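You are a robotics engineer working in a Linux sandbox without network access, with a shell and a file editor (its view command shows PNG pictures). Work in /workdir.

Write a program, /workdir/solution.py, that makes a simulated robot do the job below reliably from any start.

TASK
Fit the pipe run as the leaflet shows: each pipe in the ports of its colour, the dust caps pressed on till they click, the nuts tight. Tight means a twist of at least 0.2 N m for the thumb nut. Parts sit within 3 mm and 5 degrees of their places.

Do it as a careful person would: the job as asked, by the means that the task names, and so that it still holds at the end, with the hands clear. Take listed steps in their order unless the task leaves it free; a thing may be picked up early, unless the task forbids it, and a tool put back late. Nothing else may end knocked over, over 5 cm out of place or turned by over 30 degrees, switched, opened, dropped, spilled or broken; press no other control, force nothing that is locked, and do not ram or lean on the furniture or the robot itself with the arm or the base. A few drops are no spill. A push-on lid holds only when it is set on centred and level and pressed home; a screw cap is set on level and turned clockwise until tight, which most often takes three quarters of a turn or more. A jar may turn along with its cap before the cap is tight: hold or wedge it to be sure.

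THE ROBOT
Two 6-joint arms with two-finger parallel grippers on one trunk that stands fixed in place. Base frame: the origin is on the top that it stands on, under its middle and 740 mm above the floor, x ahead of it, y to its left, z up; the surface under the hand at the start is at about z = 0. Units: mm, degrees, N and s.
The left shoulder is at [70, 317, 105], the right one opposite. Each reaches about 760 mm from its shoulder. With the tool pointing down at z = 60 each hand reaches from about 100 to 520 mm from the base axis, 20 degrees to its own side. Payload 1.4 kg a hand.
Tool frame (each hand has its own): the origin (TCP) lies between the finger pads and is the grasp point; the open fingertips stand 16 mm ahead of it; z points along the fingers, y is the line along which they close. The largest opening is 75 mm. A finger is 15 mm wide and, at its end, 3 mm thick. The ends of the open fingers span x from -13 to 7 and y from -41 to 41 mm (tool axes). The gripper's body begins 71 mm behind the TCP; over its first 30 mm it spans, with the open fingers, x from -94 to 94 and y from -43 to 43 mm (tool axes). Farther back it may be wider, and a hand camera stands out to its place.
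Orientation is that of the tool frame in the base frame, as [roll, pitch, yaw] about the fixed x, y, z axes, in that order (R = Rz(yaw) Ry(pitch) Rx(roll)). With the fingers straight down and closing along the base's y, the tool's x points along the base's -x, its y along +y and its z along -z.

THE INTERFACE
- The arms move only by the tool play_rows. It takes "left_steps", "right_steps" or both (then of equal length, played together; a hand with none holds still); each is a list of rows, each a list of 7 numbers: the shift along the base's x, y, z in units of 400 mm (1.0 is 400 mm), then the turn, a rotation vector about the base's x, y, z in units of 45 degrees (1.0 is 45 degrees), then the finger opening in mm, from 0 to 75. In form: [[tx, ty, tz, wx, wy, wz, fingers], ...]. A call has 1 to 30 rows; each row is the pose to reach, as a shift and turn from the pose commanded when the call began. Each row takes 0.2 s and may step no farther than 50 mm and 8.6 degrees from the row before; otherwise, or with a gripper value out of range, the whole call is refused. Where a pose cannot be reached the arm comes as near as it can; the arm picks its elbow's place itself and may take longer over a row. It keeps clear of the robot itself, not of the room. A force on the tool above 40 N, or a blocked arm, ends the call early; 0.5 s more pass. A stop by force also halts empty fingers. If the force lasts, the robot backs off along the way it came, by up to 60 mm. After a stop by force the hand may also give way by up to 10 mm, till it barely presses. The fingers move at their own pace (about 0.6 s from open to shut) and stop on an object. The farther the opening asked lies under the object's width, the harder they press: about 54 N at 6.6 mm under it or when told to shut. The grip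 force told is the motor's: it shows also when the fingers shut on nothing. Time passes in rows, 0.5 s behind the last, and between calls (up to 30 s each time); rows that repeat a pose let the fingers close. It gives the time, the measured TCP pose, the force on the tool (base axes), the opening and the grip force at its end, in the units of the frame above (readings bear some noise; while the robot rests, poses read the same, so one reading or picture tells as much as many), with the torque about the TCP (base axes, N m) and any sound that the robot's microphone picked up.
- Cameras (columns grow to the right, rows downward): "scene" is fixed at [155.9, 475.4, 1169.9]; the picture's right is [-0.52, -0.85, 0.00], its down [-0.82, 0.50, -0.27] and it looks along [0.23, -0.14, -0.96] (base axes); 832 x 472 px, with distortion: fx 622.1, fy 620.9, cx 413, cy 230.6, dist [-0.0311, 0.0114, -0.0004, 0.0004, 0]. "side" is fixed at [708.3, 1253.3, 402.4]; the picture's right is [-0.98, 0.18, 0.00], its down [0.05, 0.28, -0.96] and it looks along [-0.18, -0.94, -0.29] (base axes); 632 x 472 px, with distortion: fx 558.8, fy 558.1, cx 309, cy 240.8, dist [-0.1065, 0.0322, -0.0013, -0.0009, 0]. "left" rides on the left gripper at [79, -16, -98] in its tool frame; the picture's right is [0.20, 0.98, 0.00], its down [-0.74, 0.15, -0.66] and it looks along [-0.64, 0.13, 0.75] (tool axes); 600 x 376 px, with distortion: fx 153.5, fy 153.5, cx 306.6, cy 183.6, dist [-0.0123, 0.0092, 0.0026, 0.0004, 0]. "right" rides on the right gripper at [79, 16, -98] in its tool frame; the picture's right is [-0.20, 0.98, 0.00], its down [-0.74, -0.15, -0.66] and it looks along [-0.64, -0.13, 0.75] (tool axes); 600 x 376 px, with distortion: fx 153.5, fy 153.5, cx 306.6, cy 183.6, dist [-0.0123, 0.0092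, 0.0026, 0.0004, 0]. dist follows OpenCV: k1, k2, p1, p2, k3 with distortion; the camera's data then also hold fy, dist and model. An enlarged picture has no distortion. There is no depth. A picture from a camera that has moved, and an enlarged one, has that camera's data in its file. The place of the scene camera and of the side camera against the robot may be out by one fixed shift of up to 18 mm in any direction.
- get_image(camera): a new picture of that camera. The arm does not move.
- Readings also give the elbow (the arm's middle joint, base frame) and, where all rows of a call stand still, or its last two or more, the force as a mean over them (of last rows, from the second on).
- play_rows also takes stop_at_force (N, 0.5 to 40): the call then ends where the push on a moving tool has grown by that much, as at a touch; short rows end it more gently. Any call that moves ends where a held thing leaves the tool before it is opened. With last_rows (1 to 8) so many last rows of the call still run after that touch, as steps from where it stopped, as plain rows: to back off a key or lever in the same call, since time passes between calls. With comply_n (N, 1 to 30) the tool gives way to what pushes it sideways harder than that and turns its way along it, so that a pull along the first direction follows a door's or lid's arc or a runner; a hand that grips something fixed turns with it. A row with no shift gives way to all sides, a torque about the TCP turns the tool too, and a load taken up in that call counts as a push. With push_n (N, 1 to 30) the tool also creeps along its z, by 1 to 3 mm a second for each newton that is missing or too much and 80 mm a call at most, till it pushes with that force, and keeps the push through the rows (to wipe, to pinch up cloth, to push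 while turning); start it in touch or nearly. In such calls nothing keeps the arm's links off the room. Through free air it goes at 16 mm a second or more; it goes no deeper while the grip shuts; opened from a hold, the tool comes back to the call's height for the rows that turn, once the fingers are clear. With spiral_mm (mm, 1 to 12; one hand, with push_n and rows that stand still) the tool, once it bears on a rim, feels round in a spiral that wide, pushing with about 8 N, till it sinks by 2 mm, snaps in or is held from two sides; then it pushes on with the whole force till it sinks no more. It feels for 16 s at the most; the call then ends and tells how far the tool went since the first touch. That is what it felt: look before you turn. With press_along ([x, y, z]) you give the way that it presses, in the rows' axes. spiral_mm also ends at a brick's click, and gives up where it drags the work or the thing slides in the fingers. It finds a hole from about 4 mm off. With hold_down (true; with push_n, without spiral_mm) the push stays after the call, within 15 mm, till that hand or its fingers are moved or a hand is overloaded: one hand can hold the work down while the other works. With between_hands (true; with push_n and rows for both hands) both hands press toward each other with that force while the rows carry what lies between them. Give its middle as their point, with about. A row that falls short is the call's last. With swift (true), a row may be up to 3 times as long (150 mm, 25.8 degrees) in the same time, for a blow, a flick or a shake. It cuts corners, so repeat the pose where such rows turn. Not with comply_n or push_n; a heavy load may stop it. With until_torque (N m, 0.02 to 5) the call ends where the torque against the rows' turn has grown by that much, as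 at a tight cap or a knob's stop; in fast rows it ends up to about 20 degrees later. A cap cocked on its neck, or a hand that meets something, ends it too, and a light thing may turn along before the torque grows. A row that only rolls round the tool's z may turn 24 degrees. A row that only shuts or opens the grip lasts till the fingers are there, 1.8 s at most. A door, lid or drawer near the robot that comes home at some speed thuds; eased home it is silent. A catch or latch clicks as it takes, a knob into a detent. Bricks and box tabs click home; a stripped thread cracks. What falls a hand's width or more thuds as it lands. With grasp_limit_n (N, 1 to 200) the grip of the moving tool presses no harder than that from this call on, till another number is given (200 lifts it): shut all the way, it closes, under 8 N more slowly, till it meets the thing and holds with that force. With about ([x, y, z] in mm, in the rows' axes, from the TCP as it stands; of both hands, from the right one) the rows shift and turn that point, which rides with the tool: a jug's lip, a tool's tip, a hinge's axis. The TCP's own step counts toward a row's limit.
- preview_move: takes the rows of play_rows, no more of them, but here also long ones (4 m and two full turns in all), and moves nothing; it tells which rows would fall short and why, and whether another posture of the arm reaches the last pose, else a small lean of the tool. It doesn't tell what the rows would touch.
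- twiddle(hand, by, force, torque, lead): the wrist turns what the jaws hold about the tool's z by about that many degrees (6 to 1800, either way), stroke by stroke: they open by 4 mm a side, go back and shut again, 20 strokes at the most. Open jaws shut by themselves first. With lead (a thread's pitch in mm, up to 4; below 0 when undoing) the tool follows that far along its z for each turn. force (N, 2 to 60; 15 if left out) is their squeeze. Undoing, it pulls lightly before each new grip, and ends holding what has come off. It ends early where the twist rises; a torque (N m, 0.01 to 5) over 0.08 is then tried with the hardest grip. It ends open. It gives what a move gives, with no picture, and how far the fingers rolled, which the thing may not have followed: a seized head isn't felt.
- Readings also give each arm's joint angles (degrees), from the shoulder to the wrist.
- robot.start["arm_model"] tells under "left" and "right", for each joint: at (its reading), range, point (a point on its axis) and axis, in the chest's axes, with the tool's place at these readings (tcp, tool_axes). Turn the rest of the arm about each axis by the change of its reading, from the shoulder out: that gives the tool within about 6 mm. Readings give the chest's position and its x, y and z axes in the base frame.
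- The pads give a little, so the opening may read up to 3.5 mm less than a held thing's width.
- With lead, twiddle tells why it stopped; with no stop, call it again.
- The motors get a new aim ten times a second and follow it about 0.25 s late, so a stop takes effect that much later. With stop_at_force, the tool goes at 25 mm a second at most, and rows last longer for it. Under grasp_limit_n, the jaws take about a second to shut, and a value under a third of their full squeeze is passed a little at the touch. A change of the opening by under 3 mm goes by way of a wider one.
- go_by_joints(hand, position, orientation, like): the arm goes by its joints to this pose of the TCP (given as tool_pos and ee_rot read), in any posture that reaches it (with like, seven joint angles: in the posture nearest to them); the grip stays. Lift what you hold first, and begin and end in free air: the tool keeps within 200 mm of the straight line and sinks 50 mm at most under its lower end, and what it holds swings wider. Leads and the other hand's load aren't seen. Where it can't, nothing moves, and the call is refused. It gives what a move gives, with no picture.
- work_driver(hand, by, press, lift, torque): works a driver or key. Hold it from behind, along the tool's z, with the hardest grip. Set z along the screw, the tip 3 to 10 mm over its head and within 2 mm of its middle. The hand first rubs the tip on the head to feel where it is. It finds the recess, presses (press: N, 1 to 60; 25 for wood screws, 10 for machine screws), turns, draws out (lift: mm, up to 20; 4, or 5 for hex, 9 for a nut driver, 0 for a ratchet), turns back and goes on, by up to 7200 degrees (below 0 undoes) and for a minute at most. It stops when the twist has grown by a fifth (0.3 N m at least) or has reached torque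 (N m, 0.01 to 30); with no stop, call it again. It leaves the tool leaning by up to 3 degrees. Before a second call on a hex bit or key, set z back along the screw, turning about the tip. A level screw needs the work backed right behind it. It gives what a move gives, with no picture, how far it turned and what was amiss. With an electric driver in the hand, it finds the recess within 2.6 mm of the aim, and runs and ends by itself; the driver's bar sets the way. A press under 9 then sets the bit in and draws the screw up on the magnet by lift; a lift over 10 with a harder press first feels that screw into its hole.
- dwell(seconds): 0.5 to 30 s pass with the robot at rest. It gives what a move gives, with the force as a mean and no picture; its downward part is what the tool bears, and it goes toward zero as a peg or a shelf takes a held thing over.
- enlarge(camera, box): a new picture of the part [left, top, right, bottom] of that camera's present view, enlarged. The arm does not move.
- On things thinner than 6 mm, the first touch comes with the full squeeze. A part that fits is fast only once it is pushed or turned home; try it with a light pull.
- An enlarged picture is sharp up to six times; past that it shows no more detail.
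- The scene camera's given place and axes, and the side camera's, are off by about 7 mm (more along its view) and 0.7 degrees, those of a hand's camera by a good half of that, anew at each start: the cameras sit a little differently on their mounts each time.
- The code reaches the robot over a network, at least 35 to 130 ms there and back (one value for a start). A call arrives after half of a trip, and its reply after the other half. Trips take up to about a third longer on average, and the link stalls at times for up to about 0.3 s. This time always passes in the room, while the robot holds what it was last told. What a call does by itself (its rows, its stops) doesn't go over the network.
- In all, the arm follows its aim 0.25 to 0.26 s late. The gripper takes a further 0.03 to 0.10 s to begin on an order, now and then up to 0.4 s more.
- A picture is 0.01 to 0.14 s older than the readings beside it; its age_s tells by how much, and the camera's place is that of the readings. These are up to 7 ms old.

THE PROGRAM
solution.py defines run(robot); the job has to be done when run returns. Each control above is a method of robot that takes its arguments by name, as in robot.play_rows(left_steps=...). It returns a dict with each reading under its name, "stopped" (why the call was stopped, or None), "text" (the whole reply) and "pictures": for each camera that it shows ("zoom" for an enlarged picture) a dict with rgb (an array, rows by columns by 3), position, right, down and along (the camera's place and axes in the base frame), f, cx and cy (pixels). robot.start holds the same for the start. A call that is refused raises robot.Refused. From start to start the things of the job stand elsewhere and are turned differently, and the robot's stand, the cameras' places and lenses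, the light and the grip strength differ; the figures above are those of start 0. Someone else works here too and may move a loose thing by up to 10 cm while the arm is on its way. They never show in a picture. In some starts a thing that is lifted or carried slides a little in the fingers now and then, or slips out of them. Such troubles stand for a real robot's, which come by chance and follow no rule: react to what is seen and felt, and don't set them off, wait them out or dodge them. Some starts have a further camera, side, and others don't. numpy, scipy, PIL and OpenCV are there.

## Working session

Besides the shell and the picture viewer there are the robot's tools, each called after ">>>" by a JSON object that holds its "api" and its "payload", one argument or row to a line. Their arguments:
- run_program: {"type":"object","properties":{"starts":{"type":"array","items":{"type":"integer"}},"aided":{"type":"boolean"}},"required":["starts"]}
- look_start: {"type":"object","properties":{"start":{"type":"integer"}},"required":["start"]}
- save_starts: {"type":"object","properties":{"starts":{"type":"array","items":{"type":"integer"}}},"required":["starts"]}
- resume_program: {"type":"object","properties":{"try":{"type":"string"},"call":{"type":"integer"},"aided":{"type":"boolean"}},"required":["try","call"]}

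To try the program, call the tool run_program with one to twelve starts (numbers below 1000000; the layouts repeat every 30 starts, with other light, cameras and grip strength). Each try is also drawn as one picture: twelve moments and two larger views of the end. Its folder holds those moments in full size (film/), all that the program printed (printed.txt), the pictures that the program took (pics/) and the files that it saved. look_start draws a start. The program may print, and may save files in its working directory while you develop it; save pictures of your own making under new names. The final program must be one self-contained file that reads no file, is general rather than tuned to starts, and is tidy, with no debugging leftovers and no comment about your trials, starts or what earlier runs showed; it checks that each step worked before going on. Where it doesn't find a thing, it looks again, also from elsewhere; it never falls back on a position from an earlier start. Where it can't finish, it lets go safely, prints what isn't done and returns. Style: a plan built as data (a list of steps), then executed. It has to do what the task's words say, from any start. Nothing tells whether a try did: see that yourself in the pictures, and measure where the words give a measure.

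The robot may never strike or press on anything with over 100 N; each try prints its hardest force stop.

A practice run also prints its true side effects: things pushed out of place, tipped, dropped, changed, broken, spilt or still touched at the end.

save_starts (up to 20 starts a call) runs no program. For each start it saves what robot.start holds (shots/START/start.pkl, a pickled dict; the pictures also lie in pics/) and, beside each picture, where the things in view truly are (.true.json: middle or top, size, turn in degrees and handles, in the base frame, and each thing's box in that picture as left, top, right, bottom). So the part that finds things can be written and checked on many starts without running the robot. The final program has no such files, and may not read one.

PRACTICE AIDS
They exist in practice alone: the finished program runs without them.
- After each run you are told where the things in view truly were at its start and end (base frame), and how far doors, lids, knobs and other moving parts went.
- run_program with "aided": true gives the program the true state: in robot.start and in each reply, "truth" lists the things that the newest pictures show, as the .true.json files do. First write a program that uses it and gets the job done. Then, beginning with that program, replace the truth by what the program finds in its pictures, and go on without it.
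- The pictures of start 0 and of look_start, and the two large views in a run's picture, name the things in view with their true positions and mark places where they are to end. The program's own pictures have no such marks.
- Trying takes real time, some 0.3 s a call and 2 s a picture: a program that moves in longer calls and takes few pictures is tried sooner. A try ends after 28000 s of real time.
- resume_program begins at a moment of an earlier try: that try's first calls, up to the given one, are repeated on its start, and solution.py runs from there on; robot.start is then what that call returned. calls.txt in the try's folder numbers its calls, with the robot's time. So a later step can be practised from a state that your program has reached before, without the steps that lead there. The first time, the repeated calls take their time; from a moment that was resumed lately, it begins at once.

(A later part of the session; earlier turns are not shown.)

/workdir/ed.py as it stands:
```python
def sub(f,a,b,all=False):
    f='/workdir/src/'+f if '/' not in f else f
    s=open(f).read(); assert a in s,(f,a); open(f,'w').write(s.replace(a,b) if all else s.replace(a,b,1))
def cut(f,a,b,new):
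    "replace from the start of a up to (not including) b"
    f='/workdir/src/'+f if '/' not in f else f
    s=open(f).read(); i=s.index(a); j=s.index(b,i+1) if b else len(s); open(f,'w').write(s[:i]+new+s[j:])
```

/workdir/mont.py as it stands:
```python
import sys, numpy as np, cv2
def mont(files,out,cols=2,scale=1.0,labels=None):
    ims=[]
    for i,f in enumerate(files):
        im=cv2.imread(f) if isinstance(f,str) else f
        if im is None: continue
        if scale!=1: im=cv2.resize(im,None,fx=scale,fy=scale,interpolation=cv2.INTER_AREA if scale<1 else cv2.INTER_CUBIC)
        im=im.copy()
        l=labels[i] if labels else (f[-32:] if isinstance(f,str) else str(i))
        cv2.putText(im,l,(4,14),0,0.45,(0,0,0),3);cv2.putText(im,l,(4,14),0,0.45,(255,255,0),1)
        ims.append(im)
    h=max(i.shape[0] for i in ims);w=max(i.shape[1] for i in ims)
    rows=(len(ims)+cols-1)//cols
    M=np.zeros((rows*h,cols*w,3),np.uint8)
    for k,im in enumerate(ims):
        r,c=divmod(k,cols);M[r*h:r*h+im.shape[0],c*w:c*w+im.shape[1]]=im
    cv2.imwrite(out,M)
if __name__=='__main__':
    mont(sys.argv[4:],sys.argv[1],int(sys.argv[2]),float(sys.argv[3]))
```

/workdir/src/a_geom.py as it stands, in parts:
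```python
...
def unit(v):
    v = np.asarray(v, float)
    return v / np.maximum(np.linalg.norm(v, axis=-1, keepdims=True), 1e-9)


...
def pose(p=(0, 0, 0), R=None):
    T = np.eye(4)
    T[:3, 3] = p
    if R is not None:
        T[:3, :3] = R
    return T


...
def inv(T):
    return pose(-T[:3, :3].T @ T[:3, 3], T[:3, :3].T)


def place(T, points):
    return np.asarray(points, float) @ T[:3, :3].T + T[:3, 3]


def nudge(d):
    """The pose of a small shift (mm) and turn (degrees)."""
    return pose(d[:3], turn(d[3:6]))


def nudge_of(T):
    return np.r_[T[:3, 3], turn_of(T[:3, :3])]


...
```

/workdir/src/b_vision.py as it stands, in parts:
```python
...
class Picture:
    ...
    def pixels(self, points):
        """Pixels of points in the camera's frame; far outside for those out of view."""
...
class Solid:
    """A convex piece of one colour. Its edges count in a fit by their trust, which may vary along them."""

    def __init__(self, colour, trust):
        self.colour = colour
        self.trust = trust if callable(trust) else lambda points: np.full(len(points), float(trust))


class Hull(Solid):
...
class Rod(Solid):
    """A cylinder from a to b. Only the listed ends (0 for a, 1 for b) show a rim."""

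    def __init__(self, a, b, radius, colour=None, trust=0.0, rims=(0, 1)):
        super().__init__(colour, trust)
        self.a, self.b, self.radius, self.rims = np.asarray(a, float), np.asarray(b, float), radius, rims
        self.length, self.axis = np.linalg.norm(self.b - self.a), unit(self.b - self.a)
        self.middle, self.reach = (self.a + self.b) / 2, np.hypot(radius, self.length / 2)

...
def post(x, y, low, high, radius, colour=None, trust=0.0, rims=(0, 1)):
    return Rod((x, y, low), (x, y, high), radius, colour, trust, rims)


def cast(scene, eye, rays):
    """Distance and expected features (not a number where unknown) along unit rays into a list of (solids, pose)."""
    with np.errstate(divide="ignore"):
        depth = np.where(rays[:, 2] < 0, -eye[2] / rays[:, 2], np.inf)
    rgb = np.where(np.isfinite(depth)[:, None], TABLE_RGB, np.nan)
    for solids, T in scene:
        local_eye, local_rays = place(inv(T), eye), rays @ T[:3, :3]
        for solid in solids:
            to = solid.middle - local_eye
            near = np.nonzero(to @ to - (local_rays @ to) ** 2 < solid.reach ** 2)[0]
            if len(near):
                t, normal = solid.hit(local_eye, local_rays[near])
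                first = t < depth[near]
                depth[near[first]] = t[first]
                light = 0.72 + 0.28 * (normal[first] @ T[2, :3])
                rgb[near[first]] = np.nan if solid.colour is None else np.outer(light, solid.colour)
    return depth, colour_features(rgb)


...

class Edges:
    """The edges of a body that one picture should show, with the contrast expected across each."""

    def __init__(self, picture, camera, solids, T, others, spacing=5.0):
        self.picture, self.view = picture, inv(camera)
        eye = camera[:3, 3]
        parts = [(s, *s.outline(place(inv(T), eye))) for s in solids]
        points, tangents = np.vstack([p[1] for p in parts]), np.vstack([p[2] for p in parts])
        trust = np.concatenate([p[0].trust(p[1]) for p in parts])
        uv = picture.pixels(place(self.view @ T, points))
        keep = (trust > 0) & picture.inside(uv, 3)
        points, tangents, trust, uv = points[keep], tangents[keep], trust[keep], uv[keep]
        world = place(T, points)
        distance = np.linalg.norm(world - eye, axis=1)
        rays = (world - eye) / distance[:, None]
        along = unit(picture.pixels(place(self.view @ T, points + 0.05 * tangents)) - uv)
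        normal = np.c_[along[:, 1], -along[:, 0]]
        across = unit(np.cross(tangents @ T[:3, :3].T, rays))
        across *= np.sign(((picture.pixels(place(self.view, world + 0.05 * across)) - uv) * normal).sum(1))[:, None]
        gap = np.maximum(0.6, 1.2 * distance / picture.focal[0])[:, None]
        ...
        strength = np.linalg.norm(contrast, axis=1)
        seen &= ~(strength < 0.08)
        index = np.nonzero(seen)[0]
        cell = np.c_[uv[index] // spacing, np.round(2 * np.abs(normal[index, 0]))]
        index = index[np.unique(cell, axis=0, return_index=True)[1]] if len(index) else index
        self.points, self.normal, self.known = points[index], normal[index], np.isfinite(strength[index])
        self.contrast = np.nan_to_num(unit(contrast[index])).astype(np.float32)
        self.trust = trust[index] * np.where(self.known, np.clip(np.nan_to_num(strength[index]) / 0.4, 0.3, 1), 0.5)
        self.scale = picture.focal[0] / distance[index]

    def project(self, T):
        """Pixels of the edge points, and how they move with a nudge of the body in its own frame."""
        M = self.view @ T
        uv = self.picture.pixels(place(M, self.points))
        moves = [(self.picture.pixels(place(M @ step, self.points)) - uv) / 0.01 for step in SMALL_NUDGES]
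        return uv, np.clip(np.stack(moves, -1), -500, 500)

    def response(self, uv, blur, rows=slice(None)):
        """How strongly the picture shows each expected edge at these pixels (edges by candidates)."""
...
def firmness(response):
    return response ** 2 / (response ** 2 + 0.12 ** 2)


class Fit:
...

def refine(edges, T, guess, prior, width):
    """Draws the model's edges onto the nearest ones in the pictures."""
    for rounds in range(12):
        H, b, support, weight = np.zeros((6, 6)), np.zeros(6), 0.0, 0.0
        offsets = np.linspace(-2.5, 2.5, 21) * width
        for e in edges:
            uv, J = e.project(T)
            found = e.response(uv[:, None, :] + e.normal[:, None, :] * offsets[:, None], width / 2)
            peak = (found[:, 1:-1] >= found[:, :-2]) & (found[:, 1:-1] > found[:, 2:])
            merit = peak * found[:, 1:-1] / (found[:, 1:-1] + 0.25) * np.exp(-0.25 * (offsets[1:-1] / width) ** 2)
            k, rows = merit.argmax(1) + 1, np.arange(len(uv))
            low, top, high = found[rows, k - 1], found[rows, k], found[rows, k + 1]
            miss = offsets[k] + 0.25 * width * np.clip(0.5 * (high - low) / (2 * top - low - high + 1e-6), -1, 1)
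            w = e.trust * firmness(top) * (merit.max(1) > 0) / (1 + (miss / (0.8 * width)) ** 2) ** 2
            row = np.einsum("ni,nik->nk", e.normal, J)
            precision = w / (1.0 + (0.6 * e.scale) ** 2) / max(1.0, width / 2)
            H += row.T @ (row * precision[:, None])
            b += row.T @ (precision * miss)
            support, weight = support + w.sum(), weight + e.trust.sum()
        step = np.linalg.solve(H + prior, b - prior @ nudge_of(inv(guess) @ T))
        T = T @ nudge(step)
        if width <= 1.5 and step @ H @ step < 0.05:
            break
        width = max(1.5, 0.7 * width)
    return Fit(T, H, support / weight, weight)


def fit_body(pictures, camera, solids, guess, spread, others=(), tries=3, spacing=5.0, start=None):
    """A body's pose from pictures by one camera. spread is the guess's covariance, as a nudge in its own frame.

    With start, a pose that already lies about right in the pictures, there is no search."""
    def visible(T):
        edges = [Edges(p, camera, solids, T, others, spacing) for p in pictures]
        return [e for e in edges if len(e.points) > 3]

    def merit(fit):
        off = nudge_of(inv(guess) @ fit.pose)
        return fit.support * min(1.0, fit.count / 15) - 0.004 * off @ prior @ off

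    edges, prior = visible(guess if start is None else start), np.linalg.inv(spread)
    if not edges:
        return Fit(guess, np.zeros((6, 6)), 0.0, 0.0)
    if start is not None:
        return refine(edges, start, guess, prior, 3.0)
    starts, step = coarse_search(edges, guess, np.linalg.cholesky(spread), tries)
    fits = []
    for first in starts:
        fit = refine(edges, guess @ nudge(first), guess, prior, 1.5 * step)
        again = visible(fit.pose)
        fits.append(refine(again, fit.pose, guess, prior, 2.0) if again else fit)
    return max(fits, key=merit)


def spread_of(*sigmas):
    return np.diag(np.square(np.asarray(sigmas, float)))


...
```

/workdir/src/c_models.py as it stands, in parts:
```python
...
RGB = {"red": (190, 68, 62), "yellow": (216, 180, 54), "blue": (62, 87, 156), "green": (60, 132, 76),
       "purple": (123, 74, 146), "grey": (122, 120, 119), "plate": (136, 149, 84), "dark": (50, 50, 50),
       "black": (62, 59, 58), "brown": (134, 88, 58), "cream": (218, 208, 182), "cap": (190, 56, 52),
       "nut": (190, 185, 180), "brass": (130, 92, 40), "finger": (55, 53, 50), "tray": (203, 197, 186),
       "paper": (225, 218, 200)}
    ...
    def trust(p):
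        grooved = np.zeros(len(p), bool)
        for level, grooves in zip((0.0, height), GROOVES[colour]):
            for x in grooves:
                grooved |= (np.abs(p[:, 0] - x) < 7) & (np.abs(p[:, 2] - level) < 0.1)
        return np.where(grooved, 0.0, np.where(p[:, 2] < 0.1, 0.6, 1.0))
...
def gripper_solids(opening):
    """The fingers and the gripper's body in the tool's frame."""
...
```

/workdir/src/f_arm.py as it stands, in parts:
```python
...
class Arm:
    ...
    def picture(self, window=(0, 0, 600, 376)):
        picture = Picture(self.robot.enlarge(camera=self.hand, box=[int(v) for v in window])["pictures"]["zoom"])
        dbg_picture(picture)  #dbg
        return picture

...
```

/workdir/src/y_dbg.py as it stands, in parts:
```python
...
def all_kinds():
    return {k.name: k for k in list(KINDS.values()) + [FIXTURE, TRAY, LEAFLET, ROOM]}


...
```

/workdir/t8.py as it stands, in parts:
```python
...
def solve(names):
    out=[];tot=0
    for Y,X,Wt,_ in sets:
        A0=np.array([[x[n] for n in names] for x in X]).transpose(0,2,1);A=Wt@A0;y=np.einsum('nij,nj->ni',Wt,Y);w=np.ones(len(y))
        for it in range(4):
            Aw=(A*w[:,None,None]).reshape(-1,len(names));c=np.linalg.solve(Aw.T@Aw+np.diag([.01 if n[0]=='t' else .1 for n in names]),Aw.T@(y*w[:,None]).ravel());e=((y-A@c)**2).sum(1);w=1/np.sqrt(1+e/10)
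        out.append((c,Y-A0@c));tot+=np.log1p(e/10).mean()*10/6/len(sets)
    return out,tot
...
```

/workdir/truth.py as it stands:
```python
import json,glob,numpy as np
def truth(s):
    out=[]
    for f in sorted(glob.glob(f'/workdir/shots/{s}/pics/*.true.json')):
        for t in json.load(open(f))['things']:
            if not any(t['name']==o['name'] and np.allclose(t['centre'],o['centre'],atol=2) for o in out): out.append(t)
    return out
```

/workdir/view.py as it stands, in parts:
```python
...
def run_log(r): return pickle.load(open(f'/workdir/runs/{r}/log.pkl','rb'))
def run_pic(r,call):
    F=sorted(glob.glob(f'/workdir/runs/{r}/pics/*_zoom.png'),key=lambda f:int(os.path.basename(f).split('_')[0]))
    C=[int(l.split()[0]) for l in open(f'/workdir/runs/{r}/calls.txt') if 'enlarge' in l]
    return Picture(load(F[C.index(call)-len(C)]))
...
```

```bash
cd /workdir; cat > /tmp/p3.py <<'E'
import sys; sys.path.insert(0,'/workdir')
from ed import *
sub('b_vision.py','''    """A convex piece of one colour. Its edges count in a fit by their trust, which may vary along them."""

    def __init__(self, colour, trust):
        self.colour = colour
''','''    """A convex piece of one colour. Its edges count in a fit by their trust, which may vary along them.

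    rough is how far the real edges may lie from the model's; shade how much darker its sides look than its top."""

    def __init__(self, colour, trust, rough=0.6, shade=0.28):
        self.colour, self.rough, self.shade = colour, rough, shade
''')
sub('b_vision.py','''rims=(0, 1)):
        super().__init__(colour, trust)''','''rims=(0, 1), **finish):
        super().__init__(colour, trust, **finish)''')
sub('b_vision.py','''rims=(0, 1)):
    return Rod((x, y, low), (x, y, high), radius, colour, trust, rims)''','''rims=(0, 1), **finish):
    return Rod((x, y, low), (x, y, high), radius, colour, trust, rims, **finish)''')
sub('b_vision.py',"light = 0.72 + 0.28 * (normal[first] @ T[2, :3])","light = 1 - solid.shade * (1 - normal[first] @ T[2, :3])")
sub('b_vision.py',"        uv = picture.pixels(place(self.view @ T, points))\n        keep","        rough = np.concatenate([np.full(len(p[1]), p[0].rough) for p in parts])\n        uv = picture.pixels(place(self.view @ T, points))\n        keep")
sub('b_vision.py',"points, tangents, trust, uv = points[keep], tangents[keep], trust[keep], uv[keep]","points, tangents, trust, rough, uv = points[keep], tangents[keep], trust[keep], rough[keep], uv[keep]")
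sub('b_vision.py',"        self.scale = picture.focal[0] / distance[index]\n","        self.rough = rough[index] * picture.focal[0] / distance[index]\n        self.finest = max(1.5, FINEST * np.median(self.rough)) if len(index) else 1.5\n")
sub('b_vision.py',"class Edges:","FINEST = 1.0\n\n\nclass Edges:")
cut('b_vision.py','def refine','def fit_body','''def refine(edges, T, guess, prior, reach):
    """Draws the model's edges onto the nearest ones in the pictures, looking ever less far (in pixels) for them."""
    for _ in range(12):
        H, b, support, weight = np.zeros((6, 6)), np.zeros(6), 0.0, 0.0
        for e in edges:
            width = max(reach, e.finest)
            offsets = np.linspace(-2.5, 2.5, 21) * width
            uv, J = e.project(T)
            found = e.response(uv[:, None, :] + e.normal[:, None, :] * offsets[:, None], width / 2)
            peak = (found[:, 1:-1] >= found[:, :-2]) & (found[:, 1:-1] > found[:, 2:])
            merit = peak * found[:, 1:-1] / (found[:, 1:-1] + 0.25) * np.exp(-0.25 * (offsets[1:-1] / width) ** 2)
            k, rows = merit.argmax(1) + 1, np.arange(len(uv))
            low, top, high = found[rows, k - 1], found[rows, k], found[rows, k + 1]
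            miss = offsets[k] + 0.25 * width * np.clip(0.5 * (high - low) / (2 * top - low - high + 1e-6), -1, 1)
            w = e.trust * firmness(top) * (merit.max(1) > 0) / (1 + (miss / (0.8 * width)) ** 2) ** 2
            row = np.einsum("ni,nik->nk", e.normal, J)
            precision = w / (1.0 + e.rough ** 2) / max(1.0, 0.75 * width / e.finest)
            H += row.T @ (row * precision[:, None])
            b += row.T @ (precision * miss)
            support, weight = support + w.sum(), weight + e.trust.sum()
        step = np.linalg.solve(H + prior, b - prior @ nudge_of(inv(guess) @ T))
        T = T @ nudge(step)
        if reach <= 1.5 and step @ H @ step < 0.05:
            break
        reach *= 0.7
    return Fit(T, H, support / weight, weight)


''')
E
python3 /tmp/p3.py
cat > t25.py <<'E'
# free-depth fits of seated caps / held nuts against the fixture
from view import *
import dev
R=[f'011_start{s}' for s in (1,2,4,5,6,7,8,9)]
K=all_kinds()
def prep(r,n):
    n['p']=run_pic(r,n['pics'][0]);n['o']=[(K[a].solids,T) for a,T in n['others'] if a!='room']+[(gripper_solids(n['width']),n['tool'])];n['r']=r;return n
def seated(word):
    out=[]
    for r in R:
        calls=[int(l[1:].split()[0]) for l in open(f'runs/{r}/log.txt') if 'SEATED' in l and word in l]
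        for n in run_log(r)['notes']:
            if n['call'] in calls and word in n['kind']:
                F=[T for a,T in n['others'] if a=='base plate'][0];L=inv(F)@n['guess'];n['true']=F@L;out.append(prep(r,n))
    return out
def depth(n,solids,T,sp=(6,6,6,.5,.5,.01)):
    f=fit_body([n['p']],n['camera'],solids,T,spread_of(*sp),n['o'],start=n['pose']);ray=unit(T[:3,3]-n['camera'][:3,3]);d=f.pose[:3,3]-T[:3,3]
    C=np.linalg.inv(f.info+np.linalg.inv(spread_of(*sp)))[:3,:3];rl=T[:3,:3].T@ray
    return d@ray,f.support,np.sqrt(rl@C@rl),*(T[:3,:3].T@(d-ray*(d@ray)))
if __name__=='__main__':
  D=seated('cap');print(len(D))
  for fin in (0,1):
    dev.FINEST=fin
    for r,h,rough,shade in ((8.9,18,.6,.28),(8.9,17.4,.3,0),(9,17.4,.3,0),(9,17.8,.3,0),(9,17,.3,0),(9,17.4,.5,0)):
        A=np.array([depth(n,[post(0,0,0,h,r,RGB['cap'],1.,rough=rough,shade=shade)],n['true']) for n in D]);print(fin,r,h,rough,shade,'mean',A.mean(0),'sd',A.std(0),'minsup',A[:,1].min().round(2))
E
python3 t25.py
```

```text
23
0 8.9 18 0.6 0.28 mean [ 1.74  0.61  1.74 -0.19  0.05 -0.11] sd [0.63 0.07 0.17 0.33 0.21 0.27] minsup 0.46
0 8.9 17.4 0.3 0 mean [1.25 0.76 0.96 0.05 0.03 0.08] sd [0.68 0.07 0.17 0.33 0.2  0.27] minsup 0.65
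0 9 17.4 0.3 0 mean [2.71 0.77 0.96 0.11 0.02 0.13] sd [0.62 0.06 0.18 0.32 0.2  0.28] minsup 0.66
0 9 17.8 0.3 0 mean [ 3.23  0.75  0.97 -0.03  0.04  0.02] sd [0.87 0.07 0.16 0.35 0.21 0.28] minsup 0.62
0 9 17 0.3 0 mean [2.21 0.77 0.97 0.24 0.   0.23] sd [0.53 0.06 0.18 0.29 0.19 0.28] minsup 0.62
0 9 17.4 0.5 0 mean [2.57 0.76 1.44 0.09 0.02 0.12] sd [0.62 0.06 0.26 0.32 0.2  0.28] minsup 0.65
1 8.9 18 0.6 0.28 mean [ 2.29  0.79  1.46 -0.14  0.05 -0.07] sd [1.03 0.04 0.24 0.37 0.2  0.28] minsup 0.69
1 8.9 17.4 0.3 0 mean [1.26 0.8  0.93 0.05 0.03 0.08] sd [0.68 0.06 0.17 0.33 0.2  0.27] minsup 0.71
1 9 17.4 0.3 0 mean [2.73 0.81 0.93 0.11 0.02 0.13] sd [0.61 0.05 0.18 0.32 0.2  0.28] minsup 0.71
1 9 17.8 0.3 0 mean [ 3.26  0.8   0.94 -0.03  0.04  0.02] sd [0.89 0.06 0.16 0.35 0.21 0.28] minsup 0.68
1 9 17 0.3 0 mean [2.22 0.81 0.94 0.24 0.   0.23] sd [0.53 0.06 0.17 0.29 0.19 0.28] minsup 0.69
1 9 17.4 0.5 0 mean [2.73 0.91 1.32 0.11 0.02 0.13] sd [0.59 0.04 0.26 0.32 0.19 0.28] minsup 0.8
```

```bash
cd /workdir && ls && wc -l src/*.py
```

```text
build.py
cal.pkl
cal2_0.pkl
cal2_11.pkl
cal2_13.pkl
cal2_18.pkl
cal2_2.pkl
cams.pkl
dev.py
e2.py
e3.py
e4.py
e5.py
e6.py
ed.py
finger.pkl
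geo0.py
mock.py
mont.py
mv.py
pics
runs
shots
solution.py
src
start0
t1.py
t10.py
t11.py
t12.py
t13.py
t14.py
t15.py
t16.py
t17.py
t18.py
t19.py
t2.py
t20.py
t21.py
t22.py
t23.py
t24.py
t25.py
t3.py
t4.py
t5.py
t6.py
t7.py
t8.py
t9.py
truth.py
v
view.py
  162 src/a_geom.py
  399 src/b_vision.py
  222 src/c_models.py
  118 src/d_world.py
  124 src/e_space.py
  174 src/f_arm.py
  225 src/g_see.py
  158 src/h_plan.py
  283 src/i_skills.py
   84 src/y_dbg.py
   38 src/z_run.py
 1987 total
```

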